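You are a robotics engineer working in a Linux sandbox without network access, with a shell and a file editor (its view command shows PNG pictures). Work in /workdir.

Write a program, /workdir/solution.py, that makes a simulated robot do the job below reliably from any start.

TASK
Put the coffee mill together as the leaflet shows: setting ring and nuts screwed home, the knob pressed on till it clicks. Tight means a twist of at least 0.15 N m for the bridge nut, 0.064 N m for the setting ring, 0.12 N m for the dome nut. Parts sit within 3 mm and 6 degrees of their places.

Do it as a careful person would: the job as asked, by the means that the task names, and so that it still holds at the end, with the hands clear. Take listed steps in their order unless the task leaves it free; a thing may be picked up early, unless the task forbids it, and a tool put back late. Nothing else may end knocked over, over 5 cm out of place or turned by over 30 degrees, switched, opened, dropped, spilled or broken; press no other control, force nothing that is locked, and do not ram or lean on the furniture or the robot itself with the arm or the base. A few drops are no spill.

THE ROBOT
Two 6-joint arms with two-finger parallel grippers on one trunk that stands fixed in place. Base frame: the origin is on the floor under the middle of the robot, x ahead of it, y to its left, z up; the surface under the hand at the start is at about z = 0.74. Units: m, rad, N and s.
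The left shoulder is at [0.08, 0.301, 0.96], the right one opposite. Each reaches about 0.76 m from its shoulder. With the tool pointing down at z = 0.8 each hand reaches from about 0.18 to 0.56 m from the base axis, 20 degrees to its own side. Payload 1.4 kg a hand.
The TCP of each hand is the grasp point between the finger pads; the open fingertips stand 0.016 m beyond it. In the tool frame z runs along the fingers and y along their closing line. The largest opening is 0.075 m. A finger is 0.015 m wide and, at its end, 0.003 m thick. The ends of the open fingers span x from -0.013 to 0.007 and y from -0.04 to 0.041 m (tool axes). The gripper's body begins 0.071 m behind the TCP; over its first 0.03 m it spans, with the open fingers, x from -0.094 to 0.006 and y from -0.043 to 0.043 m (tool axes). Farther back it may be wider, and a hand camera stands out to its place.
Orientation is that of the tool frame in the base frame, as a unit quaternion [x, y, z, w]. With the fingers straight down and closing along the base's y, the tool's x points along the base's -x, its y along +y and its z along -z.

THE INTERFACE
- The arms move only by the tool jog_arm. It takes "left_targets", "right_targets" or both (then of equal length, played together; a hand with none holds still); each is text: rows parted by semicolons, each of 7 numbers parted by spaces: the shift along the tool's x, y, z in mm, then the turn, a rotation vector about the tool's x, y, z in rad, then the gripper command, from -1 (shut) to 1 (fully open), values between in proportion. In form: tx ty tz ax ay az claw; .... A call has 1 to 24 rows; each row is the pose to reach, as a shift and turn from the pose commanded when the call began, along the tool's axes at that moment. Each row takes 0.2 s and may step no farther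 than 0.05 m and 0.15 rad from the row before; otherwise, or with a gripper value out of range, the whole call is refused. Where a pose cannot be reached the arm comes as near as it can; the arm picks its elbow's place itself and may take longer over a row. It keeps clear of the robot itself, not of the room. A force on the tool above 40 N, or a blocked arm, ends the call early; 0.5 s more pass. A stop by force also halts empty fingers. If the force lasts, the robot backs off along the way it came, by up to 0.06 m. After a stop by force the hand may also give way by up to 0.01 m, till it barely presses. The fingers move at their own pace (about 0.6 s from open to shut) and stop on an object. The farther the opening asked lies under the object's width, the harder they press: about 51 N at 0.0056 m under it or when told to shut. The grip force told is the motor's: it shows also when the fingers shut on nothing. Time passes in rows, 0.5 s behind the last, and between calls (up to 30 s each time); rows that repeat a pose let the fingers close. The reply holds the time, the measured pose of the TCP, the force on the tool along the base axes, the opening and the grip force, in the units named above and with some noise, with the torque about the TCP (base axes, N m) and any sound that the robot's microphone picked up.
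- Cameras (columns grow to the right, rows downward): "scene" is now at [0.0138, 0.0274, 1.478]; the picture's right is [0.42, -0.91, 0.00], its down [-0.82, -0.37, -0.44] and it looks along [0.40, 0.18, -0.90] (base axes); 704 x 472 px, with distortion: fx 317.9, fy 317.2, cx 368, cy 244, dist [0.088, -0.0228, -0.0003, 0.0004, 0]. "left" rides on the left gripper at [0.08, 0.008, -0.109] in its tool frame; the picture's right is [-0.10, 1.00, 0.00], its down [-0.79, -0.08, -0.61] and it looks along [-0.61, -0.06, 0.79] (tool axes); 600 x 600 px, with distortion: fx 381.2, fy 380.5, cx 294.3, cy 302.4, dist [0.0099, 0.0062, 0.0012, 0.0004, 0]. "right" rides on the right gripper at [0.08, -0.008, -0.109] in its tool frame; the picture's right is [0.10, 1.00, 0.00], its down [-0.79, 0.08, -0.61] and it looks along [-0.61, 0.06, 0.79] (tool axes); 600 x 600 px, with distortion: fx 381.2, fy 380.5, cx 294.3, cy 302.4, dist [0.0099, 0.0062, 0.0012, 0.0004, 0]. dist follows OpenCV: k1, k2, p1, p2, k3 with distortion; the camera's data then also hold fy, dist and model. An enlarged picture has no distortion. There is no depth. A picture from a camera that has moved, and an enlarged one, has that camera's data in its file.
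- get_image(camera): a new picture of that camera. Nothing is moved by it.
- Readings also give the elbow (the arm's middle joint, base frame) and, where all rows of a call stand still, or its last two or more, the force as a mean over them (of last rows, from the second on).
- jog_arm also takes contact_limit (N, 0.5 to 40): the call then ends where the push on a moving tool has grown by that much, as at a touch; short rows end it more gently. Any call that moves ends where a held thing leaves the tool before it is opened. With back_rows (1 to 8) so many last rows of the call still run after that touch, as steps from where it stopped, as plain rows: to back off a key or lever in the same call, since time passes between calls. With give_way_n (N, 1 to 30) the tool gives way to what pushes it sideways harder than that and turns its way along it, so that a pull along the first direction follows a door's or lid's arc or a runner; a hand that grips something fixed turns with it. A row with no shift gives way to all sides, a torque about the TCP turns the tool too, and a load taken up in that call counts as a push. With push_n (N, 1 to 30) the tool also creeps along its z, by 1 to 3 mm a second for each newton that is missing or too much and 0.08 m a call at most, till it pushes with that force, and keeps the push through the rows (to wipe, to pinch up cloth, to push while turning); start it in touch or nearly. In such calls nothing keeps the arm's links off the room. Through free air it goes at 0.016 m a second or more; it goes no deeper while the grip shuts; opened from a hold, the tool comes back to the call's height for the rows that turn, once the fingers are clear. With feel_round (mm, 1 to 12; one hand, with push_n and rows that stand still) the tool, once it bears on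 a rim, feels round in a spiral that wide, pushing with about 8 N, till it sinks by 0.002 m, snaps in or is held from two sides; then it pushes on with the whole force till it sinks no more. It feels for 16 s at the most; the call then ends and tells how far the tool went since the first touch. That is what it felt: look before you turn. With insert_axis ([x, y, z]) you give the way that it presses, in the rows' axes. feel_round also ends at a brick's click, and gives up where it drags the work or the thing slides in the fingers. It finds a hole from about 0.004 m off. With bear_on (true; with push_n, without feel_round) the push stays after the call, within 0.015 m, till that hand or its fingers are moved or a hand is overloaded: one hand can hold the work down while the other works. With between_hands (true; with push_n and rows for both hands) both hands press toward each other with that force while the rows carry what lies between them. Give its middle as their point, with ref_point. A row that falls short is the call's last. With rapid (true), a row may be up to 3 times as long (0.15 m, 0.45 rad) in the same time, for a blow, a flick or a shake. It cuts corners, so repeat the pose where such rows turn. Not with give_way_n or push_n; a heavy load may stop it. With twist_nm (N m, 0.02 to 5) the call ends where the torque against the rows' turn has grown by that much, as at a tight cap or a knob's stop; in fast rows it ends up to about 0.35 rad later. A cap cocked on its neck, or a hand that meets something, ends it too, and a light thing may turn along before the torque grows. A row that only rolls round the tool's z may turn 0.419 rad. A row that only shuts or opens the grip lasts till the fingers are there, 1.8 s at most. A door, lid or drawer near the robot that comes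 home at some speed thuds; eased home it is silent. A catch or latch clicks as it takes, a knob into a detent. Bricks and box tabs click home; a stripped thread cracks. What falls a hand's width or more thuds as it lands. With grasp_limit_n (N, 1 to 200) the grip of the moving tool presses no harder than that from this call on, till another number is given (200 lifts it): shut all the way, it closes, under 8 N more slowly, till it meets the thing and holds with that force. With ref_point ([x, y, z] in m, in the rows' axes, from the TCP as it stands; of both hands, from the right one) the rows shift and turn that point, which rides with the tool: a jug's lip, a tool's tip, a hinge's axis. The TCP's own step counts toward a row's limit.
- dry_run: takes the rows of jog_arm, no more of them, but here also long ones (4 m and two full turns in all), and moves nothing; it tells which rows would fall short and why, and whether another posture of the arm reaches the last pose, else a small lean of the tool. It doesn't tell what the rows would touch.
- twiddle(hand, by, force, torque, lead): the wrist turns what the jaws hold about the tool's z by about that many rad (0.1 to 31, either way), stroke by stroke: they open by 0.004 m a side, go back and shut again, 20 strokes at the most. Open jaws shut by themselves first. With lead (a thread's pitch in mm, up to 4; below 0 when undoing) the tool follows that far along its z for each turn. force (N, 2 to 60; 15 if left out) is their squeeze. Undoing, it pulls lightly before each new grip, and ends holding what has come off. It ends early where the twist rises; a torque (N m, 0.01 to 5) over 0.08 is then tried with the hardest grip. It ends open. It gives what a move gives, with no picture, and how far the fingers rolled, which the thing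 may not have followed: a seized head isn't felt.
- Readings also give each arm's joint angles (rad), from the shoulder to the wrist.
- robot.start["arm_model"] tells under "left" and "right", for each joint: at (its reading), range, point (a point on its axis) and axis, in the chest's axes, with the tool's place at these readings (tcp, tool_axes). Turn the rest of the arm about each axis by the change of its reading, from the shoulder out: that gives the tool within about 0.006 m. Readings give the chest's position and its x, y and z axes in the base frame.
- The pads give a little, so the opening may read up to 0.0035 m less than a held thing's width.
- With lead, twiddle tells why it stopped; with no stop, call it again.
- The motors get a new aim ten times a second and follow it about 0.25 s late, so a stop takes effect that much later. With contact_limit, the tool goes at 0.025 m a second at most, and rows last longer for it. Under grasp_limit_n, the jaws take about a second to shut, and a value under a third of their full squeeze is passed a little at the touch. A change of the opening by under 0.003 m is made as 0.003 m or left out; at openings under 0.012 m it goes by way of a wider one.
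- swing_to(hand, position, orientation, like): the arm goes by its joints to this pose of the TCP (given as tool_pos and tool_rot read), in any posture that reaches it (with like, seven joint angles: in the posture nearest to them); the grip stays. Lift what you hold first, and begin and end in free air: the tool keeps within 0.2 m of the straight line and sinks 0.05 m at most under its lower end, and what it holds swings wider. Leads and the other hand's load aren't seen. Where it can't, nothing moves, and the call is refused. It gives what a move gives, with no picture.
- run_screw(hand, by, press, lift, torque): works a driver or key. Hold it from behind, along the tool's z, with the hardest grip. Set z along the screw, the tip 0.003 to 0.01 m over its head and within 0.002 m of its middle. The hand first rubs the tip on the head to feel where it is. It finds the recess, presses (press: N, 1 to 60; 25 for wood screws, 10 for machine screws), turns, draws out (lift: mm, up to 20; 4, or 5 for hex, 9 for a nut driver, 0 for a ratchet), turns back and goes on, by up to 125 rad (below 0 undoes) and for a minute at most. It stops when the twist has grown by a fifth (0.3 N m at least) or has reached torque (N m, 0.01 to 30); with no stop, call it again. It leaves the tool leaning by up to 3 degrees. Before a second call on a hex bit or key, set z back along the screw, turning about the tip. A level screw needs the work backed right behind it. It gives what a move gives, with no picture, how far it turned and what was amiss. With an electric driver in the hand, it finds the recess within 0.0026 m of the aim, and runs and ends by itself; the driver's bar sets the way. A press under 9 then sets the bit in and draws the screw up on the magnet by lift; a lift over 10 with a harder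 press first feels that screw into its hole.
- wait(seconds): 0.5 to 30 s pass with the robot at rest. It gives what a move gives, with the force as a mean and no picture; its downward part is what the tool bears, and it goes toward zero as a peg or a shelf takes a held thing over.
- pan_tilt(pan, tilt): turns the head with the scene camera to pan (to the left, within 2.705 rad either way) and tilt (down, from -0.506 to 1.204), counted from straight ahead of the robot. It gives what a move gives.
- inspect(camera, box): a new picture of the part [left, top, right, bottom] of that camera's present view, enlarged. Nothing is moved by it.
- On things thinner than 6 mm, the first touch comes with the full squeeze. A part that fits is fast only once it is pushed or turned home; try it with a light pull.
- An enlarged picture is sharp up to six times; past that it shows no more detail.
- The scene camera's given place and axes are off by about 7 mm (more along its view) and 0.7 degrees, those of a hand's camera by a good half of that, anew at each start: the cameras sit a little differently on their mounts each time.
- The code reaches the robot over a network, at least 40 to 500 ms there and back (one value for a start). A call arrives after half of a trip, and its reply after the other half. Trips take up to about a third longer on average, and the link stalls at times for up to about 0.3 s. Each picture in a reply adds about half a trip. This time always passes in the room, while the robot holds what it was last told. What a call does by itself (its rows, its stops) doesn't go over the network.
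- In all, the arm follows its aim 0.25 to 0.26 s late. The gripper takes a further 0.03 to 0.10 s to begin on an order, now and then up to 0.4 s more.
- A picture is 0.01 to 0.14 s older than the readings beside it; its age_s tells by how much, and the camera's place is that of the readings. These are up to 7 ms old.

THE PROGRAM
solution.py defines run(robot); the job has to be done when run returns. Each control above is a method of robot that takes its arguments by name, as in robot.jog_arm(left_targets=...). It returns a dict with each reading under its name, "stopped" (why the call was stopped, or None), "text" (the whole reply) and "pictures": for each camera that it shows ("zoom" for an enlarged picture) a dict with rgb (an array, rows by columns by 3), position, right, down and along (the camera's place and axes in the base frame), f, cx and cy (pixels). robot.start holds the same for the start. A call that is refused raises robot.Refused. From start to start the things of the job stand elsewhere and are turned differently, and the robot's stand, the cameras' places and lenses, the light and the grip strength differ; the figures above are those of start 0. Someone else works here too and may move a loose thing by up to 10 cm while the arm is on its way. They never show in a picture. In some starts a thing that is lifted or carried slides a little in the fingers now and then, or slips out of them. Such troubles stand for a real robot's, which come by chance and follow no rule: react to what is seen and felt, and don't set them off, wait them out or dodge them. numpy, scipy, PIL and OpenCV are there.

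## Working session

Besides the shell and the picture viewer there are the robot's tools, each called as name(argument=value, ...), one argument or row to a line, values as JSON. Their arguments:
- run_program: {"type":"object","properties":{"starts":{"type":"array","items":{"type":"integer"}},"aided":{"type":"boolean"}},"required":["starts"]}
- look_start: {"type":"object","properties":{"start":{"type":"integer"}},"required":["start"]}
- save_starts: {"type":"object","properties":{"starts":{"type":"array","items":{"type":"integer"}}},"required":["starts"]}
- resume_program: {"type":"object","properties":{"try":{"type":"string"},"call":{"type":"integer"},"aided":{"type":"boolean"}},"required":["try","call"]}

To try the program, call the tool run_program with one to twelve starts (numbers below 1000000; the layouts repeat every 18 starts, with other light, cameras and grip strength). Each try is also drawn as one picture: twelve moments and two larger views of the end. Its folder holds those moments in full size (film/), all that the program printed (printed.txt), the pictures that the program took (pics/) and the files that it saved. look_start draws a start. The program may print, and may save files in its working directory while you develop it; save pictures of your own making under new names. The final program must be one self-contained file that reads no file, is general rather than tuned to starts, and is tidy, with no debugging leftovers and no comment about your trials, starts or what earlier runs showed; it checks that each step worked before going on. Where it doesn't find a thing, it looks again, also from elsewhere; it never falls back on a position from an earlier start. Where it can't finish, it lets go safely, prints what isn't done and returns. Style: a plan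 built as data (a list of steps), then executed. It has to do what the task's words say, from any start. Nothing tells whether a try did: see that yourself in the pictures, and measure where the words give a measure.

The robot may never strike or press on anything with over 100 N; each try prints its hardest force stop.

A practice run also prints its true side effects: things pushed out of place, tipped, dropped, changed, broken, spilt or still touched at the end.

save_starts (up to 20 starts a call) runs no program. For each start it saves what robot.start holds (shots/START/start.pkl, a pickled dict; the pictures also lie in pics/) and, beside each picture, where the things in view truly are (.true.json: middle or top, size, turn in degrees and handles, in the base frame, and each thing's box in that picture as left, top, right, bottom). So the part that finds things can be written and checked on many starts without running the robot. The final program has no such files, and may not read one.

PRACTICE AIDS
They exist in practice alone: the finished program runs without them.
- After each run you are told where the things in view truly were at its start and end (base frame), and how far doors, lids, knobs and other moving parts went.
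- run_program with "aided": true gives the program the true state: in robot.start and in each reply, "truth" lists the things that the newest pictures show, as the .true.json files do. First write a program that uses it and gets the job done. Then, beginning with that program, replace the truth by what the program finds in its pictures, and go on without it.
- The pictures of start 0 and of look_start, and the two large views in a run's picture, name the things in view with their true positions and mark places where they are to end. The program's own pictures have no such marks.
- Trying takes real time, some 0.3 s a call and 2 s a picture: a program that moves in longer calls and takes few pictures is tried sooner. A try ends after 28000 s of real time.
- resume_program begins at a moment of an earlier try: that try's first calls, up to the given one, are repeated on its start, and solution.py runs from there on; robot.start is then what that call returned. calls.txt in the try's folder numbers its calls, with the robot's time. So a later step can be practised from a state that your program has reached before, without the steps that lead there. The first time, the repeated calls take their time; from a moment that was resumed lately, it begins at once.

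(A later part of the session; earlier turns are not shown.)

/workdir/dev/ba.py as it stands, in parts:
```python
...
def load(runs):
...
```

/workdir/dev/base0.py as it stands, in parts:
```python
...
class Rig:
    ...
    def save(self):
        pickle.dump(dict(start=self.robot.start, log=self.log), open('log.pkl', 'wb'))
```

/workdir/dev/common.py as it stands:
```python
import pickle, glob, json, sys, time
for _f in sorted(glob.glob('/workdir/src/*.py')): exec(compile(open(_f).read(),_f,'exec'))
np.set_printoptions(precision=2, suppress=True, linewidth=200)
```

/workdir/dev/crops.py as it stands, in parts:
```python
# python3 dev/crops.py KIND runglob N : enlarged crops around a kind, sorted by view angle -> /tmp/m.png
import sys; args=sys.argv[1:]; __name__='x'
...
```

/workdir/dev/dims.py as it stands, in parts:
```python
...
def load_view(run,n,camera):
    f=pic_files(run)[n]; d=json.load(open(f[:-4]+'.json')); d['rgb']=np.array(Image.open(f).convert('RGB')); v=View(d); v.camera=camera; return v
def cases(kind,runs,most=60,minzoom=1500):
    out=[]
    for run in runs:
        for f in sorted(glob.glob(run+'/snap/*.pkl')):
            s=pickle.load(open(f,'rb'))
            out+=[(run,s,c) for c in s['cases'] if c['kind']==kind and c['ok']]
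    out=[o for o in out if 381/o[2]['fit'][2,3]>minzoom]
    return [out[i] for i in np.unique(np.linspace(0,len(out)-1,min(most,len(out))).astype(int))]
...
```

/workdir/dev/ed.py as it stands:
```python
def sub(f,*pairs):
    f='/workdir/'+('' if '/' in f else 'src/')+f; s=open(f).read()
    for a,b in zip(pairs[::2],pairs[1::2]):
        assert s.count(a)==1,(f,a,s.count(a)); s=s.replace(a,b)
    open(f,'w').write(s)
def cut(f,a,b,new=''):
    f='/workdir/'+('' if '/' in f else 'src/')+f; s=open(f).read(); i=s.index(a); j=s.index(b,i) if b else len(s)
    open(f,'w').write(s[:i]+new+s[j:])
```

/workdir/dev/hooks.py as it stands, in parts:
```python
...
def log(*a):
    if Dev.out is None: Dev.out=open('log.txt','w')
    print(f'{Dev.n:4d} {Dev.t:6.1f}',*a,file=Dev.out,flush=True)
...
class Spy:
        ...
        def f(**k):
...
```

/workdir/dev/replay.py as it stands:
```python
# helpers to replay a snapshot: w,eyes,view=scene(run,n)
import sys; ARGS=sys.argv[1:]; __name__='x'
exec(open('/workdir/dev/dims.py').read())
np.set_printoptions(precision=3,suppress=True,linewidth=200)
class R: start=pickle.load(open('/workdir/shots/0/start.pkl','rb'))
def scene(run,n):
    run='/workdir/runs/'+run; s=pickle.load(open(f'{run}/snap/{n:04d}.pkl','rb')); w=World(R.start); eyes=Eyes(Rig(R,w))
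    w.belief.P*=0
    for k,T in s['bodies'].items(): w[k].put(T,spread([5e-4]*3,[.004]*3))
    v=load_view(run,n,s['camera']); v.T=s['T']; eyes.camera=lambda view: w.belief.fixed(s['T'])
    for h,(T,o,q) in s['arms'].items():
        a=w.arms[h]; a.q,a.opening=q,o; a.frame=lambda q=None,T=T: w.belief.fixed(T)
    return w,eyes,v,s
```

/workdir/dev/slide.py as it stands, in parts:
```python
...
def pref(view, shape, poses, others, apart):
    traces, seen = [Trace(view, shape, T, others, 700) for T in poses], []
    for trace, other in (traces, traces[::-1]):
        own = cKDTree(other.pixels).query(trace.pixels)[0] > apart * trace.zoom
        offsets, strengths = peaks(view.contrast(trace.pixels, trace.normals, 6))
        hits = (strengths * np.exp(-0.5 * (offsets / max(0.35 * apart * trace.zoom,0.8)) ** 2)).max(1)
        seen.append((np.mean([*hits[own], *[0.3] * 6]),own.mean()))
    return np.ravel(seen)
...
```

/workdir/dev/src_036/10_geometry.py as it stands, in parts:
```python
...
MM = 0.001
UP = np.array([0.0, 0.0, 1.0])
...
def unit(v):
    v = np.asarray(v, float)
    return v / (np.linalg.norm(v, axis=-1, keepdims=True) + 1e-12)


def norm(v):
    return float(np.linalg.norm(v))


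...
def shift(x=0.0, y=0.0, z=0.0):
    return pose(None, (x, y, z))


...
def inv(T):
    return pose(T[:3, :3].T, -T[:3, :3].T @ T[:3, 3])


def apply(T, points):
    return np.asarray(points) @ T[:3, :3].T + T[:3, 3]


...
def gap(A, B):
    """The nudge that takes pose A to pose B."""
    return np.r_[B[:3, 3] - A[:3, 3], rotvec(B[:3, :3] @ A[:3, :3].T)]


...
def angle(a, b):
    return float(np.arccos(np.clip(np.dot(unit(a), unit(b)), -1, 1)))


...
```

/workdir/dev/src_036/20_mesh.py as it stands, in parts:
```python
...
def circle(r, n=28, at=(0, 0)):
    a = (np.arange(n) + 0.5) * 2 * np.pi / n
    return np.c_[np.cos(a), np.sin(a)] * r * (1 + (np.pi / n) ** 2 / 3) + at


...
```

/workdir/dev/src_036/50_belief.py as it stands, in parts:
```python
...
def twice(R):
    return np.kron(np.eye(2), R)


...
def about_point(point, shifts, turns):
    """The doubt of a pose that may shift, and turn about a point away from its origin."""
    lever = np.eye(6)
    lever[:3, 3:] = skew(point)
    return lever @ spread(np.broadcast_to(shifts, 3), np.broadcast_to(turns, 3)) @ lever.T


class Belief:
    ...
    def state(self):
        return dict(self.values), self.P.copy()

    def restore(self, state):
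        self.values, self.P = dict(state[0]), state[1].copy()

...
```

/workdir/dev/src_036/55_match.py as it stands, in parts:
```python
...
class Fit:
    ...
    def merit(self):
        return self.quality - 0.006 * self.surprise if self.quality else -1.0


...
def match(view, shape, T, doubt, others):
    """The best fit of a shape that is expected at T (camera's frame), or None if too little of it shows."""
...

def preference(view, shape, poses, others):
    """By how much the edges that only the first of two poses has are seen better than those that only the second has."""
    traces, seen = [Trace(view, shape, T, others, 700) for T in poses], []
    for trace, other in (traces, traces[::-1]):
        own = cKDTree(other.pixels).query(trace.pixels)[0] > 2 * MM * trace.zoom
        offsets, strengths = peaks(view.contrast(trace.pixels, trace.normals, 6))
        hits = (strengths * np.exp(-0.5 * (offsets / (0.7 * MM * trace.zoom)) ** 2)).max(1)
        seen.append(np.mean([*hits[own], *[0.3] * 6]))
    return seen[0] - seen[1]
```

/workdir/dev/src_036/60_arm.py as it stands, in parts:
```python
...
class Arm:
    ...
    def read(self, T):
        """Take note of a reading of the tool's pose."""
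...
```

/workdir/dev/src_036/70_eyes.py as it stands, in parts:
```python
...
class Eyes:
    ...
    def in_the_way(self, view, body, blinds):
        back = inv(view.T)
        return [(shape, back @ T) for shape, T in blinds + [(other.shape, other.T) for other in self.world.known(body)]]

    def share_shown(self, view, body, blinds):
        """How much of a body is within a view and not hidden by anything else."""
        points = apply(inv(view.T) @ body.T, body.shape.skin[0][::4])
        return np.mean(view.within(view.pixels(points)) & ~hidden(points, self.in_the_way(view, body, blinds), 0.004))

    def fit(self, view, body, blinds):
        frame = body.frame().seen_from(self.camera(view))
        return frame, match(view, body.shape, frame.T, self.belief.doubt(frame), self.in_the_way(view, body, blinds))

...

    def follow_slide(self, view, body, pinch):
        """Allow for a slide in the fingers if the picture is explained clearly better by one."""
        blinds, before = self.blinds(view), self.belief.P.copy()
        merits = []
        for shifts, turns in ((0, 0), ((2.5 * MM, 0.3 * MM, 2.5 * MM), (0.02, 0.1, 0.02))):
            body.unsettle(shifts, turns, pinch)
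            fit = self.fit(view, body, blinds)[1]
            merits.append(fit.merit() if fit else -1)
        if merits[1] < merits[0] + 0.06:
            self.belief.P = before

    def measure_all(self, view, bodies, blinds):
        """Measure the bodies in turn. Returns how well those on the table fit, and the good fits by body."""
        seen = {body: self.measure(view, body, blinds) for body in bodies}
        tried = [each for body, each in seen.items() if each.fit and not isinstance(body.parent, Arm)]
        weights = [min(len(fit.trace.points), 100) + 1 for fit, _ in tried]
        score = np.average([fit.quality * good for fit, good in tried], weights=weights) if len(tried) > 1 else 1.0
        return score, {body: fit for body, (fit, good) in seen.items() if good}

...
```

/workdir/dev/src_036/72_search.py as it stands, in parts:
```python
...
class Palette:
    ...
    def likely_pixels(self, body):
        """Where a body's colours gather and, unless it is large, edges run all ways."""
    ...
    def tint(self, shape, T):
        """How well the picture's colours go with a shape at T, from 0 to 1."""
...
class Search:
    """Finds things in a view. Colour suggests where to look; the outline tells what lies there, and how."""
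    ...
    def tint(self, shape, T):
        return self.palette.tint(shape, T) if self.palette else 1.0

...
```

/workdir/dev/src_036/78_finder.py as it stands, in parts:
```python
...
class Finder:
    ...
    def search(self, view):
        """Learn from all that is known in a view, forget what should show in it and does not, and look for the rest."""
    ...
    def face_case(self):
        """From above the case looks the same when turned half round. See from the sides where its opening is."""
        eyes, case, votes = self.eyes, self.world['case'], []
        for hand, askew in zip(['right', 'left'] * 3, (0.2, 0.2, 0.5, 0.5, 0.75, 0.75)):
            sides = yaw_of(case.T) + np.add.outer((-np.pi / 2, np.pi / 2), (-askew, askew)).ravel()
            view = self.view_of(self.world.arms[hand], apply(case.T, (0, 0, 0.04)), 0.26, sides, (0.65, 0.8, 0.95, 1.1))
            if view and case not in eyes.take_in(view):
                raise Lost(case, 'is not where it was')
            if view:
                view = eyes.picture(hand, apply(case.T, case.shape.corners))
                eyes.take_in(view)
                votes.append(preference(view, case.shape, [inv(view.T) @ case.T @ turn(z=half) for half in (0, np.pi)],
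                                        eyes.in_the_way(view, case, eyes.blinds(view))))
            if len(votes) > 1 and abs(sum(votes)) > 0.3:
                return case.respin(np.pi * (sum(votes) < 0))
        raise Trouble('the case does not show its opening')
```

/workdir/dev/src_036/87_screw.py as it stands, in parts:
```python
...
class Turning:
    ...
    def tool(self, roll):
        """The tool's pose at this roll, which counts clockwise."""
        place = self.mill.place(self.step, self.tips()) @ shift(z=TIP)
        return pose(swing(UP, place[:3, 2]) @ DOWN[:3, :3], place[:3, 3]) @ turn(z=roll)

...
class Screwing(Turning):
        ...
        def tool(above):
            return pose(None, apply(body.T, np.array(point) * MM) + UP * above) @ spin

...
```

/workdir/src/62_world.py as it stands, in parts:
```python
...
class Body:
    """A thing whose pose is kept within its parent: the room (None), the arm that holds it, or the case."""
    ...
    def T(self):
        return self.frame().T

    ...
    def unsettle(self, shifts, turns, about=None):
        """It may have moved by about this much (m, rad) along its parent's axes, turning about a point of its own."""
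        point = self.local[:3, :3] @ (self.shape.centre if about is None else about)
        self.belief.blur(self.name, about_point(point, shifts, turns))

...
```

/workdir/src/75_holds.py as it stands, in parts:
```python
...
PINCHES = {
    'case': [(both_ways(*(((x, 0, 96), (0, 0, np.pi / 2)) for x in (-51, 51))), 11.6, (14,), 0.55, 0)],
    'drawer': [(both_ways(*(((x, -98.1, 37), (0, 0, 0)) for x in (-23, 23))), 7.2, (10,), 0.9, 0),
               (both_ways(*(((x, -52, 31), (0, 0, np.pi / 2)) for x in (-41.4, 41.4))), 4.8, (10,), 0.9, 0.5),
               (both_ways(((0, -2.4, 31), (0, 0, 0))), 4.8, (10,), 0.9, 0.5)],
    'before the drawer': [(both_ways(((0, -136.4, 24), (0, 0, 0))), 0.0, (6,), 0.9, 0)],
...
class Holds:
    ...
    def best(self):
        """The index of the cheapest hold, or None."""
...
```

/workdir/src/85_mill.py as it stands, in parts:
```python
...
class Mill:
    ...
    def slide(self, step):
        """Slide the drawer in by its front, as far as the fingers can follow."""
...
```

```bash
cd /workdir; sed -n 1,16p dev/dims.py; for r in runs/03[56]_*; do echo $r $(ls $r/pics | wc -l); done; df -h /workdir | tail -1
```

```text
# python3 dev/dims.py KIND runglob... : refit the levels (z, |x|, |y| or radius) of a shape from the snapshots
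exec(open('/workdir/dev/common.py').read())
from PIL import Image
import functools,os
@functools.lru_cache(None)
def pic_files(run):
    ns=[c['n'] for c in pickle.load(open(run+'/calls.pkl','rb')) if c['name'] in('inspect','get_image')]
    fs=sorted((f for f in glob.glob(run+'/pics/*.png') if not os.path.basename(f).startswith('000')),key=lambda f:int(os.path.basename(f).split('_')[0]))
    return dict(zip(ns,fs))
def load_view(run,n,camera):
    f=pic_files(run)[n]; d=json.load(open(f[:-4]+'.json')); d['rgb']=np.array(Image.open(f).convert('RGB')); v=View(d); v.camera=camera; return v
def cases(kind,runs,most=60,minzoom=1500):
    out=[]
    for run in runs:
        for f in sorted(glob.glob(run+'/snap/*.pkl')):
            s=pickle.load(open(f,'rb'))
runs/035_start135 0
runs/035_start136 0
runs/035_start137 0
runs/035_start138 0
runs/035_start139 0
runs/035_start140 0
runs/035_start141 0
runs/035_start142 0
runs/035_start143 0
runs/035_start144 0
runs/036_start145 750
runs/036_start146 212
runs/036_start147 708
runs/036_start148 706
runs/036_start149 704
runs/036_start150 748
runs/036_start151 714
runs/036_start152 696
runs/036_start153 678
runs/036_start156 1054
runs/036_start157 174
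/dev/vda        252G  4.6G   77G   6% /ls: cannot access 'runs/035_start135/pics': No such file or directory
ls: cannot access 'runs/035_start136/pics': No such file or directory
ls: cannot access 'runs/035_start137/pics': No such file or directory
ls: cannot access 'runs/035_start138/pics': No such file or directory
ls: cannot access 'runs/035_start139/pics': No such file or directory
ls: cannot access 'runs/035_start140/pics': No such file or directory
ls: cannot access 'runs/035_start141/pics': No such file or directory
ls: cannot access 'runs/035_start142/pics': No such file or directory
ls: cannot access 'runs/035_start143/pics': No such file or directory
ls: cannot access 'runs/035_start144/pics': No such file or directory
```

```bash
cd /workdir; python3 dev/slide.py '036' '.' 2>&1 | tail -60
```

```text
146 123 drawer    m 0.69 0.71 tilt 0 0 /1  dx -0.8 dz 1.5 ry 0 pref -0.11 own 0.19 0.19 
147 318 bush      m 0.55 0.76 tilt 2 1 /0  dx -0.4 dz 0.7 ry -1 pref 0.03 own 0.00 0.00 *
147 1159 crank     m 0.55 0.56 tilt 1 2 /1  dx 0.5 dz -0.8 ry 1 pref 0.19 own 0.03 0.03 
147 1209 dome nut  m 0.75 0.75 tilt 1 1 /1  dx 0.1 dz -0.2 ry -0 pref 0.00 own 0.00 0.00 
147 1254 dome nut  m 0.55 0.73 tilt 2 9 /8  dx 1.9 dz -1.5 ry 6 pref 0.45 own 0.23 0.20 *
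147 1284 dome nut  m 0.33 0.71 tilt 3 3 /2  dx 1.6 dz -0.9 ry 6 pref 0.02 own 0.16 0.08 *
147 1480 knob      m 0.73 0.73 tilt 2 2 /1  dx -0.7 dz 0.9 ry -0 pref 0.05 own 0.00 0.00 
148 169 drawer    m 0.56 0.57 tilt 1 1 /1  dx 0.3 dz -0.6 ry -0 pref 0.03 own 0.00 0.01 
148 522 bridge nu m 0.58 0.65 tilt 1 5 /0  dx 1.8 dz -3.1 ry 4 pref -0.09 own 0.08 0.08 *
148 524 bridge nu m 0.49 0.58 tilt 3 4 /4  dx -2.3 dz 3.6 ry -2 pref -0.20 own 0.00 0.03 *
148 668 bridge nu m 0.49 0.70 tilt 12 7 /5  dx -0.4 dz 0.7 ry 5 pref 0.32 own 0.06 0.06 *
148 683 bridge nu m 0.47 0.51 tilt 1 1 /0  dx 3.4 dz -5.8 ry 1 pref -0.21 own 0.16 0.11 
148 814 thrust wa m 0.74 0.84 tilt 1 2 /1  dx 1.4 dz -2.0 ry 2 pref 0.00 own 0.00 0.00 *
149 106 drawer    m 0.69 0.69 tilt 1 1 /1  dx -0.0 dz 0.0 ry -0 pref 0.00 own 0.13 0.14 
149 230 spindle   m 0.16 0.31 tilt 1 1 /0  dx 2.0 dz 7.4 ry 1 pref 0.09 own 0.62 0.62 *
149 237 spindle   m 0.35 0.56 tilt 4 4 /4  dx -0.6 dz 12.3 ry -6 pref 0.40 own 0.42 0.48 *
149 245 spindle   m 0.28 0.54 tilt 2 2 /2  dx -2.7 dz -6.1 ry 0 pref 0.34 own 0.61 0.60 *
149 253 spindle   m 0.62 0.63 tilt 1 1 /2  dx 0.1 dz -0.1 ry -0 pref 0.00 own 0.00 0.00 
149 261 spindle   m 0.58 0.59 tilt 1 1 /1  dx -0.2 dz 0.3 ry 0 pref -0.05 own 0.00 0.00 
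149 280 spindle   m 0.58 0.62 tilt 3 3 /3  dx -0.7 dz 1.0 ry 0 pref 0.00 own 0.00 0.00 
149 288 spindle   m 0.27 0.59 tilt 2 7 /6  dx -0.4 dz 1.9 ry 4 pref 0.44 own 0.41 0.37 *
149 296 spindle   m 0.48 0.65 tilt 5 5 /5  dx -0.7 dz 0.8 ry 0 pref -0.09 own 0.00 0.00 *
149 315 spindle   m 0.61 0.62 tilt 3 3 /3  dx -0.5 dz 0.6 ry 0 pref -0.06 own 0.00 0.00 
149 323 spindle   m 0.23 0.31 tilt 2 6 /39  dx -0.3 dz 0.5 ry 4 pref 0.02 own 0.62 0.61 *
149 358 spindle   m 0.21 0.31 tilt 5 6 /40  dx -0.1 dz -0.7 ry 2 pref 0.08 own 0.38 0.39 *
149 377 spindle   m 0.12 0.19 tilt 4 7 /24  dx 2.3 dz 1.5 ry -10 pref 0.10 own 0.70 0.69 *
149 769 bridge nu m 0.19 0.61 tilt 1 5 /1  dx 3.1 dz 0.1 ry -4 pref 0.50 own 0.74 0.77 *
149 943 setting r m 0.58 0.63 tilt 1 3 /1  dx -1.1 dz 1.9 ry -2 pref 0.01 own 0.00 0.00 
149 1203 dome nut  m 0.41 0.68 tilt 8 0 /1  dx 2.6 dz -2.2 ry 9 pref 0.47 own 0.22 0.21 *
150 147 ring burr m 0.26 0.64 tilt 1 0 /1  dx 0.0 dz 6.6 ry -0 pref 0.45 own 0.75 0.76 *
150 253 funnel    m 0.33 0.69 tilt 1 8 /8  dx 1.5 dz 3.3 ry 8 pref 0.47 own 0.69 0.66 *
150 714 thrust wa m 0.74 0.81 tilt 0 3 /1  dx 1.3 dz -2.0 ry 4 pref -0.19 own 0.01 0.01 *
150 762 setting r m 0.26 0.68 tilt 0 1 /1  dx 0.4 dz 1.3 ry -1 pref 0.30 own 0.58 0.58 *
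150 1481 crank     m 0.72 0.77 tilt 1 3 /4  dx -0.0 dz 0.1 ry -1 pref 0.27 own 0.06 0.05 
150 1508 crank     m 0.72 0.80 tilt 3 3 /4  dx -0.1 dz 0.1 ry 0 pref 0.00 own 0.00 0.00 *
150 1551 dome nut  m 0.74 0.73 tilt 1 1 /1  dx 0.0 dz -0.0 ry 0 pref 0.00 own 0.00 0.00 
150 1607 dome nut  m 0.69 0.71 tilt 1 1 /0  dx 0.3 dz -0.2 ry 1 pref 0.00 own 0.00 0.00 
151 166 drawer    m 0.65 0.66 tilt 0 0 /0  dx -0.2 dz 0.3 ry -0 pref 0.07 own 0.03 0.02 
151 444 bridge nu m 0.68 0.74 tilt 22 17 /19  dx 2.2 dz -4.7 ry -5 pref -0.09 own 0.30 0.01 
151 1070 dome nut  m 0.60 0.67 tilt 1 1 /1  dx 2.2 dz -3.5 ry -0 pref 0.04 own 0.03 0.01 *
152 1155 dome nut  m 0.82 0.82 tilt 19 19 /19  dx -0.3 dz 0.5 ry 0 pref 0.07 own 0.01 0.00 
152 1183 dome nut  m 0.35 0.67 tilt 2 21 /21  dx 0.9 dz 2.5 ry 20 pref 0.65 own 0.56 0.58 *
152 1185 dome nut  m 0.31 0.63 tilt 1 13 /12  dx -3.1 dz -5.9 ry 13 pref 0.42 own 0.68 0.69 *
153 1066 dome nut  m 0.16 0.63 tilt 3 1 /0  dx 3.1 dz -0.8 ry 3 pref 0.50 own 0.70 0.72 *
153 1070 dome nut  m 0.77 0.79 tilt 2 2 /1  dx 2.1 dz -3.4 ry 0 pref -0.08 own 0.00 0.02 
156 93 drawer    m 0.21 0.63 tilt 4 2 /2  dx 1.1 dz 4.4 ry -5 pref 0.44 own 0.62 0.58 *
156 961 lock wash m 0.72 0.71 tilt 1 1 /3  dx -0.3 dz 0.5 ry -0 pref 0.00 own 0.00 0.00 
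156 1073 dome nut  m 0.59 0.66 tilt 0 0 /0  dx -0.8 dz 1.2 ry 0 pref 0.00 own 0.00 0.00 *
156 1093 dome nut  m 0.61 0.64 tilt 1 2 /5  dx 0.9 dz -1.2 ry 1 pref 0.00 own 0.00 0.00 
156 1100 dome nut  m 0.50 0.66 tilt 3 9 /11  dx 1.1 dz -0.7 ry 6 pref 0.30 own 0.16 0.11 *
```

```bash
cd /workdir; cat > /tmp/e1.py <<'EOF'
exec(open('/workdir/dev/ed.py').read())
sub('55_match.py','def preference(view, shape, poses, others):','def preference(view, shape, poses, others, apart):',
"[0] > 2 * MM * trace.zoom","[0] > apart * trace.zoom","(offsets / (0.7 * MM * trace.zoom))","(offsets / max(0.35 * apart * trace.zoom, 0.8))")
sub('78_finder.py',"eyes.in_the_way(view, case, eyes.blinds(view))))","eyes.in_the_way(view, case, eyes.blinds(view)), 2 * MM))")
cut('70_eyes.py','    def follow_slide','    def measure_all','''    def follow_slide(self, view, body, pinch):
        """Allow for a small or a large slide in the fingers if the picture shows edges that only a slide explains."""
        blinds, before = self.blinds(view), self.belief.state()
        stay, others = self.fit(view, body, blinds)[1], self.in_the_way(view, body, blinds)
        for size in (1, 3.5)[:1 + (stay.quality < 0.45)] if stay else ():
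            body.unsettle((2.5 * size * MM, 0.3 * MM, 2.5 * size * MM), (0.02, 0.1 * size, 0.02), pinch)
            slid = self.fit(view, body, blinds)[1]
            better = slid.merit() > max(stay.merit() + 0.06, 0.42)
            if better and preference(view, body.shape, (slid.T, stay.T), others, 0.6 * MM) > 0.2:
                return
            self.belief.restore(before)

''')
EOF
python3 /tmp/e1.py; sed -n '/def state/,/def fixed/p' src/50_belief.py | head -20
cat > /tmp/s2.py <<'EOF'
exec(open('/workdir/dev/slide.py').read().split('for d in sorted')[0])
for n in (230,237,323,358,377):
    w,eyes,v,s=scene('036_start149',n); name='spindle'; c=[c for c in s['cases'] if c['name']==name][0]
    b=w[name]; others=eyes.in_the_way(v,b,eyes.blinds(v)); tool=inv(v.T)@s['arms'][s['camera']][0]; A=twice(tool[:3,:3])
    local=inv(tool)@c['T']; cand=[np.array(at)*MM for pl in PINCHES[b.kind] for at,_ in pl[0]]; pinch=local[:3,:3]@min(cand,key=lambda p:norm(apply(local,p)-(0,0,.01)))
    base=A@about_point(pinch,.3*MM,.012)@A.T
    for x in (((8.75*MM,.3*MM,8.75*MM),(.02,.35,.02)),((3*MM,.3*MM,9*MM),(.02,.1,.02))):
        t=time.process_time(); f=match(v,b.shape,c['T'],base+A@about_point(pinch,*x)@A.T,others); g=gap(*[inv(tool)@T@shift(*local[:3,:3].T@pinch) for T in(c['T'],f.T)])
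        print(n,round(f.merit(),2),round(np.degrees(angle((v.T@f.T)[:3,2],UP))),s['truth'][name][0]['tilt'],g[:3]*1e3,np.degrees(g[3:]),round(time.process_time()-t,2))
EOF
python3 /tmp/s2.py
```

```text
    def state(self):
        return dict(self.values), self.P.copy()

    def restore(self, state):
        self.values, self.P = dict(state[0]), state[1].copy()

    def fixed(self, T):
230 0.63 1 0 [-3.791 -0.332 21.544] [-0.186  0.88   0.06 ] 0.06
230 0.61 1 0 [-3.811 -0.337 21.601] [-0.187  0.876  0.058] 0.04
237 0.61 4 4 [-1.777 -0.83  13.33 ] [-0.278 -6.077 -1.058] 0.05
237 0.6 4 4 [-1.718 -0.82  13.225] [-0.276 -6.088 -1.053] 0.04
323 0.3 12 39 [ 0.862 -0.51   6.799] [ 1.772 10.756  0.264] 0.05
323 0.27 4 39 [-2.644  0.279 11.284] [ 2.563  0.465 -0.502] 0.04
358 0.34 18 40 [  2.278   0.977 -14.035] [ 1.759 15.994 -2.838] 0.05
358 0.28 6 40 [-2.258 -0.431  4.172] [1.368 3.553 0.048] 0.04
377 0.19 21 24 [4.186 0.389 0.596] [-1.943 18.102  0.525] 0.05
377 0.19 3 24 [-3.954  0.061  7.064] [-3.291 -6.343  1.47 ] 0.04
```

```bash
cd /workdir; cat src/45_rest.py; for r in 145 149 156; do grep -h "FOUND" runs/036_start$r/log.txt | awk '$1>60' | python3 -c "
import sys,re
for l in sys.stdin:
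    m=re.search(r'err (\S+) (\S+) (\S+)',l)
    if m and max(abs(float(x)) for x in m.groups())>15: print('$r',re.sub(' +',' ',l.strip())[:120])"; done | head -40
```

```text
# ---------------------------------------------------------------- how things lie

# The table's height, a board's thickness, and the height of the rests on a board.
TABLE, BOARD, REST = 0.74, 0.01, 0.009
# Turned things that can lie on their side, and by how much their axis is then off the vertical (degrees).
LYING = {'spindle': 96.8, 'bush': 90, 'bridge nut': 90, 'setting ring': 90, 'dome nut': 88, 'knob': 74, 'ring burr': 90}
UPENDED = ('ring burr', 'funnel', 'bush')
BOARDS = ('left board', 'right board')
FACING = (*BOARDS, 'leaflet')
ON_RESTS = ('bridge', 'crank', 'thrust washer', 'lock washer')


def spun(T, count):
    """The pose turned about its own z in even steps."""
    return np.array([T @ turn(z=2 * np.pi * k / count) for k in range(count)])


def postures(kind, downhill):
    """The ways in which a thing may rest: its turn, whether it leans off a step, and how unusual that is."""
    shape = SHAPES[kind]
    if not shape.turned:
        return [(T, False, 0.0) for T in spun(pose(), 44) if kind not in FACING or T[0, 1] > 0.6]
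    standing = [(pose(), False, 0.0)] + [(turn(x=np.pi), False, 0.04)] * (kind in UPENDED)
    most = np.arcsin(min(BOARD / shape.high[0] * 1.2, 0.7))
    leaning = [(turn(*np.cross(UP, unit(downhill)) * tilt) @ T, True, odd + 0.03) for T, _, odd in standing
               for tilt in np.linspace(most, 0, 3, endpoint=False) if norm(downhill) and kind != 'spindle']
    sideways = [(T @ turn(y=np.radians(LYING[kind])), False, 0.03)
                for T in spun(pose(), 44 if kind == 'spindle' else 16) if kind in LYING]
    return standing + leaning + sideways
145 487 808.8 FOUND bridge nut 2 0.57 [ 0.35 -0.09 0.76] err 48 -330 -102 tilt 87/0
145 540 925.7 FOUND bridge nut 2 0.48 [0.15 0.58 0.75] err -40 124 5 tilt 94/0
145 544 936.7 FOUND bridge nut 2 0.63 [0.2 0.62 0.75] err 13 169 1 tilt 15/0
145 605 1047.1 FOUND bridge nut 2 0.56 [ 0.37 -0.38 0.75] err 66 -622 -112 tilt 93/0
145 609 1060.7 FOUND bridge nut 2 0.46 [ 0.32 -0.38 0.75] err 18 -624 -113 tilt 91/0
145 669 1165.3 FOUND bridge nut 2 0.49 [ 0.37 -0.38 0.75] err 70 -622 -112 tilt 87/0
145 709 1230.6 FOUND bridge nut 2 0.61 [ 0.19 -0.42 0.75] err -109 -662 -113 tilt 91/0
145 748 1289.7 FOUND bridge nut 2 0.47 [ 0.34 -0.42 0.75] err 33 -663 -113 tilt 87/0
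145 818 1425.8 FOUND bridge nut 2 0.74 [ 0.35 -0.07 0.76] err 45 -317 -100 tilt 30/0
145 876 1546.9 FOUND bridge nut 2 0.47 [0.15 0.58 0.75] err -41 125 5 tilt 87/0
156 1194 1730.2 FOUND dome nut 0.47 [0.47 0.2 0.76] err 124 125 -70 tilt 0/71
156 1199 1740.8 FOUND dome nut 0.51 [0.47 0.2 0.76] err 125 126 -68 tilt 22/71
156 1253 1790.9 FOUND dome nut 0.46 [0.46 0.2 0.76] err 113 121 -70 tilt 0/71
156 1317 1880.9 FOUND dome nut 0.47 [0.26 0.33 0.75] err -92 259 -77 tilt 74/71
156 1361 1960.3 FOUND dome nut 0.5 [0.25 0.31 0.75] err -93 239 -79 tilt 74/71
156 1408 2050.8 FOUND dome nut 0.61 [0.35 0.63 0.75] err 3 551 -79 tilt 85/71
156 1413 2073.4 FOUND dome nut 0.49 [0.3 0.62 0.75] err -42 550 -79 tilt 82/71
156 1470 2163.5 FOUND dome nut 0.51 [0.25 0.31 0.75] err -93 239 -79 tilt 75/71
156 1518 2253.5 FOUND dome nut 0.61 [0.35 0.63 0.75] err 8 551 -79 tilt 85/71
156 1523 2285.8 FOUND dome nut 0.51 [0.31 0.63 0.75] err -38 551 -79 tilt 82/71
156 1527 2311.5 FOUND dome nut 0.47 [0.41 0.62 0.75] err 66 548 -81 tilt 90/71
```

```bash
cd /workdir; nproc; cat > dev/false.py <<'EOF'
# searches wide hand views for things that are there (1) and that are not (0): /tmp/false_RUN.pkl
exec(open('/workdir/dev/replay.py').read())
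import re,glob,random
def weakest(fit):
    n=fit.trace.normals; import scipy.linalg as sl
    return sl.eigh((n.T*fit.hits)@n,n.T@n,eigvals_only=True)[0]
def halves(fit):
    p=fit.trace.pixels; d=unit(p-p.mean(0)); W=np.maximum(d@circle(1,12).T,0)**2
    return ((fit.hits@W)/(W.sum(0)+1e-9)).min()
rows=[]
for run in ARGS:
    random.seed(1); log=open(f'/workdir/runs/{run}/log.txt').read()
    ns=[int(m[1]) for m in re.finditer(r'^\s*(\d+) .*look (left|right) f3\d\d$',log,re.M)]
    sweep=[n for n in ns if re.search(rf'^\s*{n} .*MISSING',log,re.M)]; early=[n for n in ns if n<700 and n not in sweep]
    for n in random.sample(sweep,min(len(sweep),22))+random.sample(early,12):
        w,eyes,v,s=scene(run,n)
        for name in('bridge nut 2','dome nut','knob','bush','lock washer','thrust washer','setting ring'):
            b=w[name]; ghost=Body('ghost',b.kind,w.belief); cases=[(0,ghost)]
            c=apply(b.T,b.shape.centre) if b.known else None
            if b.known and c[2]<.78 and eyes.share_shown(v,b,eyes.blinds(v))>.9 and norm(c-v.T[:3,3])<.35: cases.append((1,b))
            for there,body in cases:
                if there: b.known=False
                se=Search(eyes,v); f=se.best(body,se.palette.likely_pixels(body)); b.known=c is not None
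                if f.fit and f.fit.quality:
                    real=min([norm(t['centre']-f.rest.middle) for t in s['truth'].get(b.kind,[])],default=1)<.016
                    rows.append(dict(run=run,n=n,name=name,there=there,real=real,merit=f.merit,q=f.fit.quality,weak=weakest(f.fit),half=halves(f.fit),tint=se.tint(b.shape,v.T@f.fit.T),at=f.rest.middle,N=len(f.fit.hits),px=f.fit.trace.pixels,cam=s['camera']))
                elif there: rows.append(dict(run=run,n=n,name=name,there=1,real=False,merit=0,q=0,weak=0,half=0,tint=0,at=c,N=0))
    pickle.dump(rows,open(f'/tmp/false_{ARGS[0]}.pkl','wb'))
EOF
(OMP_NUM_THREADS=1 timeout 550 python3 dev/false.py 036_start145 036_start147 036_start150 > /tmp/f1.txt 2>&1 &  OMP_NUM_THREADS=1 timeout 550 python3 dev/false.py 036_start156 036_start149 036_start152 > /tmp/f2.txt 2>&1; wait); tail -3 /tmp/f1.txt /tmp/f2.txt; ls /tmp/false_*
```

```text
2
/tmp/false_036_start145.pkl
/tmp/false_036_start156.pkltail: option used in invalid context -- 3
```

```bash
cd /workdir; cat /tmp/f1.txt /tmp/f2.txt | tail -5; cat > /tmp/fa.py <<'EOF'
import pickle,glob,numpy as np
np.set_printoptions(precision=2,suppress=True,linewidth=200)
R=[r for f in glob.glob('/tmp/false_*.pkl') for r in pickle.load(open(f,'rb'))]
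print(len(R),set(r['run'] for r in R))
for name in dict.fromkeys(r['name'] for r in R):
    P=[r for r in R if r['name']==name and r['there'] and r['real']]; M=[r for r in R if r['name']==name and r['there'] and not r['real']]; N=[r for r in R if r['name']==name and not r['real']]
    F=[r for r in N if r['merit']>.45]
    print(name,'pos',len(P),'missed',len(M),'neg',len(N),'false',len(F))
    for k in('merit','weak','half','tint'): print('   ',k,np.percentile([r[k] for r in P],[0,10,50]) if P else None,'| false',np.percentile([r[k] for r in F],[10,50,90,100]) if F else None)
EOF
python3 /tmp/fa.py
```

```text
836 {'036_start149', '036_start147', '036_start152', '036_start150', '036_start145', '036_start156'}
bridge nut 2 pos 7 missed 2 neg 109 false 18
    merit [0.61 0.69 0.75] | false [0.46 0.49 0.64 0.75]
    weak [0.6  0.67 0.72] | false [0.24 0.42 0.72 0.88]
    half [0.55 0.64 0.71] | false [0.29 0.5  0.75 0.86]
    tint [0.69 0.75 0.8 ] | false [0.21 0.33 0.53 0.75]
dome nut pos 5 missed 1 neg 114 false 54
    merit [0.56 0.56 0.58] | false [0.47 0.55 0.71 0.84]
    weak [0.49 0.5  0.51] | false [0.07 0.39 0.69 0.99]
    half [0.31 0.39 0.51] | false [0.04 0.13 0.58 0.99]
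    tint [0.35 0.35 0.44] | false [0.34 0.53 0.9  0.97]
knob pos 6 missed 0 neg 112 false 21
    merit [0.72 0.74 0.77] | false [0.45 0.5  0.54 0.7 ]
    weak [0.72 0.73 0.74] | false [0.23 0.38 0.63 0.74]
    half [0.65 0.66 0.68] | false [0.12 0.19 0.46 0.68]
    tint [0.57 0.74 0.92] | false [0.34 0.49 0.76 0.93]
bush pos 5 missed 0 neg 114 false 6
    merit [0.5  0.54 0.67] | false [0.47 0.52 0.54 0.55]
    weak [0.5  0.54 0.71] | false [0.15 0.23 0.35 0.35]
    half [0.41 0.45 0.65] | false [0.15 0.26 0.4  0.41]
    tint [0.44 0.54 0.73] | false [0.4  0.56 0.69 0.7 ]
lock washer pos 10 missed 0 neg 111 false 52
    merit [0.64 0.67 0.71] | false [0.48 0.59 0.77 0.89]
    weak [0.61 0.61 0.69] | false [0.32 0.52 0.73 0.94]
    half [0.52 0.53 0.58] | false [0.27 0.55 0.76 0.94]
    tint [0.8  0.82 0.89] | false [0.32 0.46 0.84 0.95]
thrust washer pos 2 missed 0 neg 113 false 0
    merit [0.78 0.78 0.8 ] | false None
    weak [0.76 0.76 0.78] | false None
    half [0.68 0.69 0.73] | false None
    tint [0.77 0.77 0.77] | false None
setting ring pos 0 missed 0 neg 114 false 11
    merit None | false [0.48 0.63 0.7  0.74]
    weak None | false [0.16 0.34 0.62 0.83]
    half None | false [0.22 0.58 0.74 0.79]
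    tint None | false [0.27 0.47 0.67 0.72]
```

```bash
cd /workdir; cat > /tmp/fb.py <<'EOF'
exec(open('/workdir/dev/replay.py').read())
import random
R_=[r for f in glob.glob('/tmp/false_*.pkl') for r in pickle.load(open(f,'rb'))]
F=[r for r in R_ if not r['real'] and r['merit']>.45 and min(r['weak'],r['half'])>float(ARGS[0])]; print(len(F)); random.seed(0); random.shuffle(F)
ims=[]
for r in sorted(F[:48],key=lambda r:r['name']):
    im=(255*(load_view('/workdir/runs/'+r['run'],r['n'],r['cam']).rgb/255)**.7).astype(np.uint8); c=r['px'].mean(0); h=max(np.ptp(r['px'],axis=0).max(),30)*1.1
    k=160/(2*h); M=np.array([[k,0,80-k*c[0]],[0,k,80-k*c[1]]]); im=cv2.warpAffine(im,M,(160,160))
    for p in r['px'][::3]: cv2.circle(im,tuple(np.int32(M@np.r_[p,1])),1,(255,0,0),-1)
    cv2.putText(im,f"{r['name'][:6]} {r['merit']:.2f} {r['tint']:.1f}",(2,12),0,.45,(0,0,255),1); cv2.putText(im,f"{r['run'][-3:]} {r['n']}",(2,155),0,.4,(0,0,255),1); ims.append(im)
ims+=[ims[0]*0]*(-len(ims)%8); Image.fromarray(np.vstack([np.hstack(ims[i:i+8]) for i in range(0,len(ims),8)])).save('/tmp/m.png')
EOF
python3 /tmp/fb.py 0.33
```

```text
70
```

View /tmp/m.png

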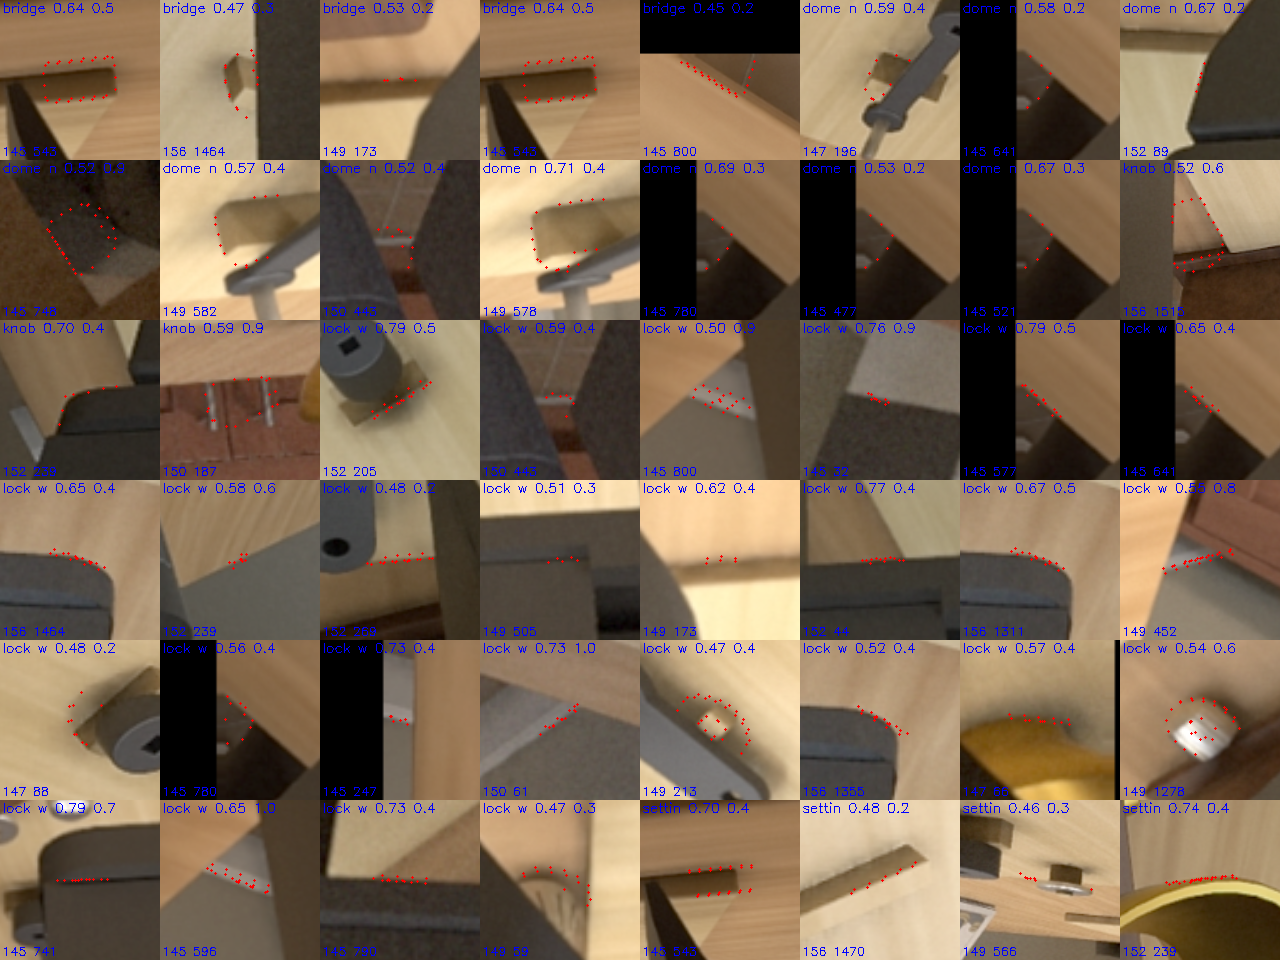

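```bash
cd /workdir; cat dev/det.py; ls data | head -30; sed -n '/^def hidden/,/^def /p' src/30_view.py | head -30; cat src/77_route.py | sed -n 1,60p
```

```text
exec(open('/workdir/dev/mos.py').read().split("if __name__")[0])
exec(open('/workdir/dev/hooks.py').read().split('class Dev')[0])
class R: start=pickle.load(open('/workdir/shots/0/start.pkl','rb'))
ORDER=['left board','right board','case','funnel','drawer','bridge','crank','ring burr','spindle','setting ring','knob','thrust washer','bush','lock washer','bridge nut 1','bridge nut 2','dome nut']
_b=Search.best
def best(s,body,px):
    t=time.process_time(); r=_b(s,body,px); s.last=tuple(r)+(0,len(px),time.process_time()-t,s.tint(body.shape,s.view.T@r[1].T) if r[1] else 0); return r
Search.best=best
def detect(s,verbose=True):
    d=load(s); w=World(R.start); rig=Rig(R,w); eyes=Eyes(rig)
    for h,a in w.arms.items(): a.q=d['q'][h]
    wv=View(d['whole']); wv.camera='scene'; v=stitched(d['tiles'],1600.); v.camera='scene'; res={}
    se=Search(eyes,wv); se.find(w['leaflet']); res['leaflet']=se.last
    v.T=eyes.camera(v).T; f=eyes.measure(v,w['leaflet'],[]).fit; print('leaflet',round(res['leaflet'][0],2),f and round(f.quality,2),w['leaflet'].T[2,:2]); se=Search(eyes,v)
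    for n in ORDER: se.find(w[n]); res[n]=se.last
    errs={}
    for n,r in res.items():
        b=w[n]; ts=[t for t in d['things'] if TRUE_NAMES.get(t['name'],t['name'])==b.kind]
        if b.known and ts:
            c=apply(b.T,b.shape.centre); t=min(ts,key=lambda t:norm(t['centre']-c)); errs[n]=(c-t['centre'])*1e3,t
    med=np.median([e for e,_ in errs.values()],0)*(1,1,0); print('==',s,med,round(sum(r[5] for r in res.values())),'s')
    for n,r in res.items():
        b=w[n]; txt=f'{n:14s} m{r[0]:.2f} q{r[1].quality if r[1] else 0:.2f} c{r[6]:.2f} n{r[4]} {r[5]:.1f}s'; bad=r[0]<.55
        if n in errs:
            e,t=errs[n]; tl=np.degrees(angle(b.T[:3,2],UP)); yw=np.degrees(wrap(yaw_of(b.T)-np.radians(t['yaw']),np.pi if n in('bridge','leaflet') else 2*np.pi))*(not b.shape.turned)
            txt+=f" {(e-med).round(0)} tilt {tl:.0f}/{t['tilt']} yaw {yw:.0f}"; bad|=norm(e-med)>(15 if n=='leaflet' else 5) or abs(tl-t['tilt'])>8 or abs(yw)>3
        if verbose or bad: print(txt)
    im=(255*(v.rgb/255)**.75).astype(np.uint8)
    for b in w.known():
        for x in Trace(v,b.shape,inv(v.T)@b.T,(),400 if b.shape.radius>.1 else 60).pixels: cv2.circle(im,tuple(np.rint(x).astype(int)),1,(0,255,0),-1)
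    cv2.imwrite(f'/tmp/det{s}.png',im[100:1100,200:2500,::-1])
    return w,se
if __name__=='__main__':
    for s in sys.argv[1:]: detect(s,len(sys.argv)==2)
108.pkl
109.pkl
110.pkl
111.pkl
112.pkl
113.pkl
114.pkl
115.pkl
def hidden(points, solids, slack=0.0008):
    """Which points lie behind any of the solids (shape, pose), all in the camera's frame."""
    depth = np.linalg.norm(points, axis=1)
    rays = points / depth[:, None]
    out = np.zeros(len(points), bool)
    for shape, T in solids:
        centre = apply(T, shape.centre)
        ahead = rays @ centre
        near = np.flatnonzero(~out & (centre @ centre - ahead ** 2 < shape.radius ** 2)
                              & (depth > ahead - shape.radius))
        if not len(near):
            continue
        eye = -T[:3, :3].T @ T[:3, 3]
        plane = ((shape.tris[:, 0] - eye) * shape.normals).sum(1)
        front = plane < 0
        a, b, c = (shape.tris[front] - eye).transpose(1, 0, 2)
        d = (rays[near] @ T[:3, :3]).astype(np.float32)
        inside = np.ones((len(near), len(a)), bool)
        for u, v in ((a, b), (b, c), (c, a)):
            inside &= d @ unit(np.cross(u, v)).T.astype(np.float32) <= 1e-7
        i, j = np.nonzero(inside)
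        meet = plane[front][j] / np.minimum((d[i] * shape.normals[front][j]).sum(1), -1e-9)
        out[near[i[meet < depth[near[i]] - slack]]] = True
    return out


def visible_edges(view, shape, T, others=(), count=200):
# ---------------------------------------------------------------- how a thing gets from here to there

CHANGE_OF_GRIP = 2.5


def free_spots(world, body, count=24):
    """Level places on the table or the boards with room around them, and how much room (m)."""
    spots = np.array([(x, y, TABLE) for x in np.arange(0.21, 0.56, 0.015) for y in np.arange(-0.3, 0.6, 0.015)])
    spots = spots[world.inland(spots) > 0.025]
    ring = level(circle(body.shape.radius + 0.008, 12), 0)
    spots[:, 2] = world.floor(spots[:, None] + ring).max(1)
    spots = spots[world.floor(spots[:, None] + ring * (1 if body.shape.turned else 0.35)).min(1) == spots[:, 2]]
    room = world.elbow_room(spots, body) - body.shape.radius
    reach = np.max([np.linalg.norm((spots - foot(hand))[:, :2], axis=1) for hand in SIDES], 0)
    chosen = []
    for k in np.argsort(np.maximum(reach, 0.42) - 2 * np.minimum(room, 0.05)):
        if room[k] > 0.012 and len(chosen) < count and all(norm(spots[k] - spots[j]) > 0.04 for j in chosen):
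            chosen.append(k)
    return spots[chosen], room[chosen]


def rested(shape, T):
    """A shape that is turned as at T, with its middle over the origin and its lowest point level with it."""
    R = T[:3, :3]
    return pose(R, -np.r_[R[:2] @ shape.centre, (shape.corners @ R[2]).min()])


def stages(world, body):
    """Stations at which a body can be put down to be taken up again in another way.

    One that is being turned over may be let go a little short of that, to drop the rest of the way."""
    shape, upright = body.shape, body.T[2, 2] > 0.9 and not body.parent
    tilts = np.array([0, -1, 1, -2, 2][:1 if upright else 5 if shape.high[2] < 0.02 else 3]) * 0.17
    ways = [([rested(shape, T)], 0, 1) for T in spun(pose(), 8) if not shape.turned]
    if shape.turned and body.kind != 'spindle':
        ways.append(([rested(shape, T @ turn(y=tilt)) for tilt in tilts for T in spun(pose(), 24)],
                     np.repeat(12 * tilts ** 2, 24) + 3 * ('washer' in body.kind), 24))
    if body.kind in LYING and (body.kind == 'spindle' or body.T[2, 2] < 0.5):
        slopes = np.radians(LYING[body.kind]) + tilts[:3]
        ways += [([rested(shape, half) for slope in slopes for half in spun(T @ turn(y=slope), 2)],
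                  np.repeat(30 * tilts[:3] ** 2, 2) + 0.5, 2) for T in spun(pose(), 8)]
    return [Station(shift(*spot) @ poses, cost=cost + 2 * short_of(room, 0.05), stable=stable)
            for spot, room in zip(*free_spots(world, body)) for poses, cost, stable in ways]


def sites(world):
    """Poses in which the case can stand, the present one first, and how awkward each makes the work.

    The left hand must reach the studs from above and the drawer's start, the right one the spindle from the side."""
    case, drawer = world['case'], world['drawer']
    spots = [shift(x, y, TABLE) for x in np.arange(0.32, 0.48, 0.01) for y in np.arange(-0.08, 0.3, 0.01)]
    poses = np.concatenate([[case.T], *(spun(spot, 24) for spot in spots)])

    def at(xs, ys):
        points = np.array([(x * MM, y * MM, 0, 1) for x in xs for y in ys])
        return points @ poses[:, :3].transpose(0, 2, 1)

    def reach(hand, points):
        return np.linalg.norm((points - foot(hand))[..., :2], axis=-1).max(1)
```

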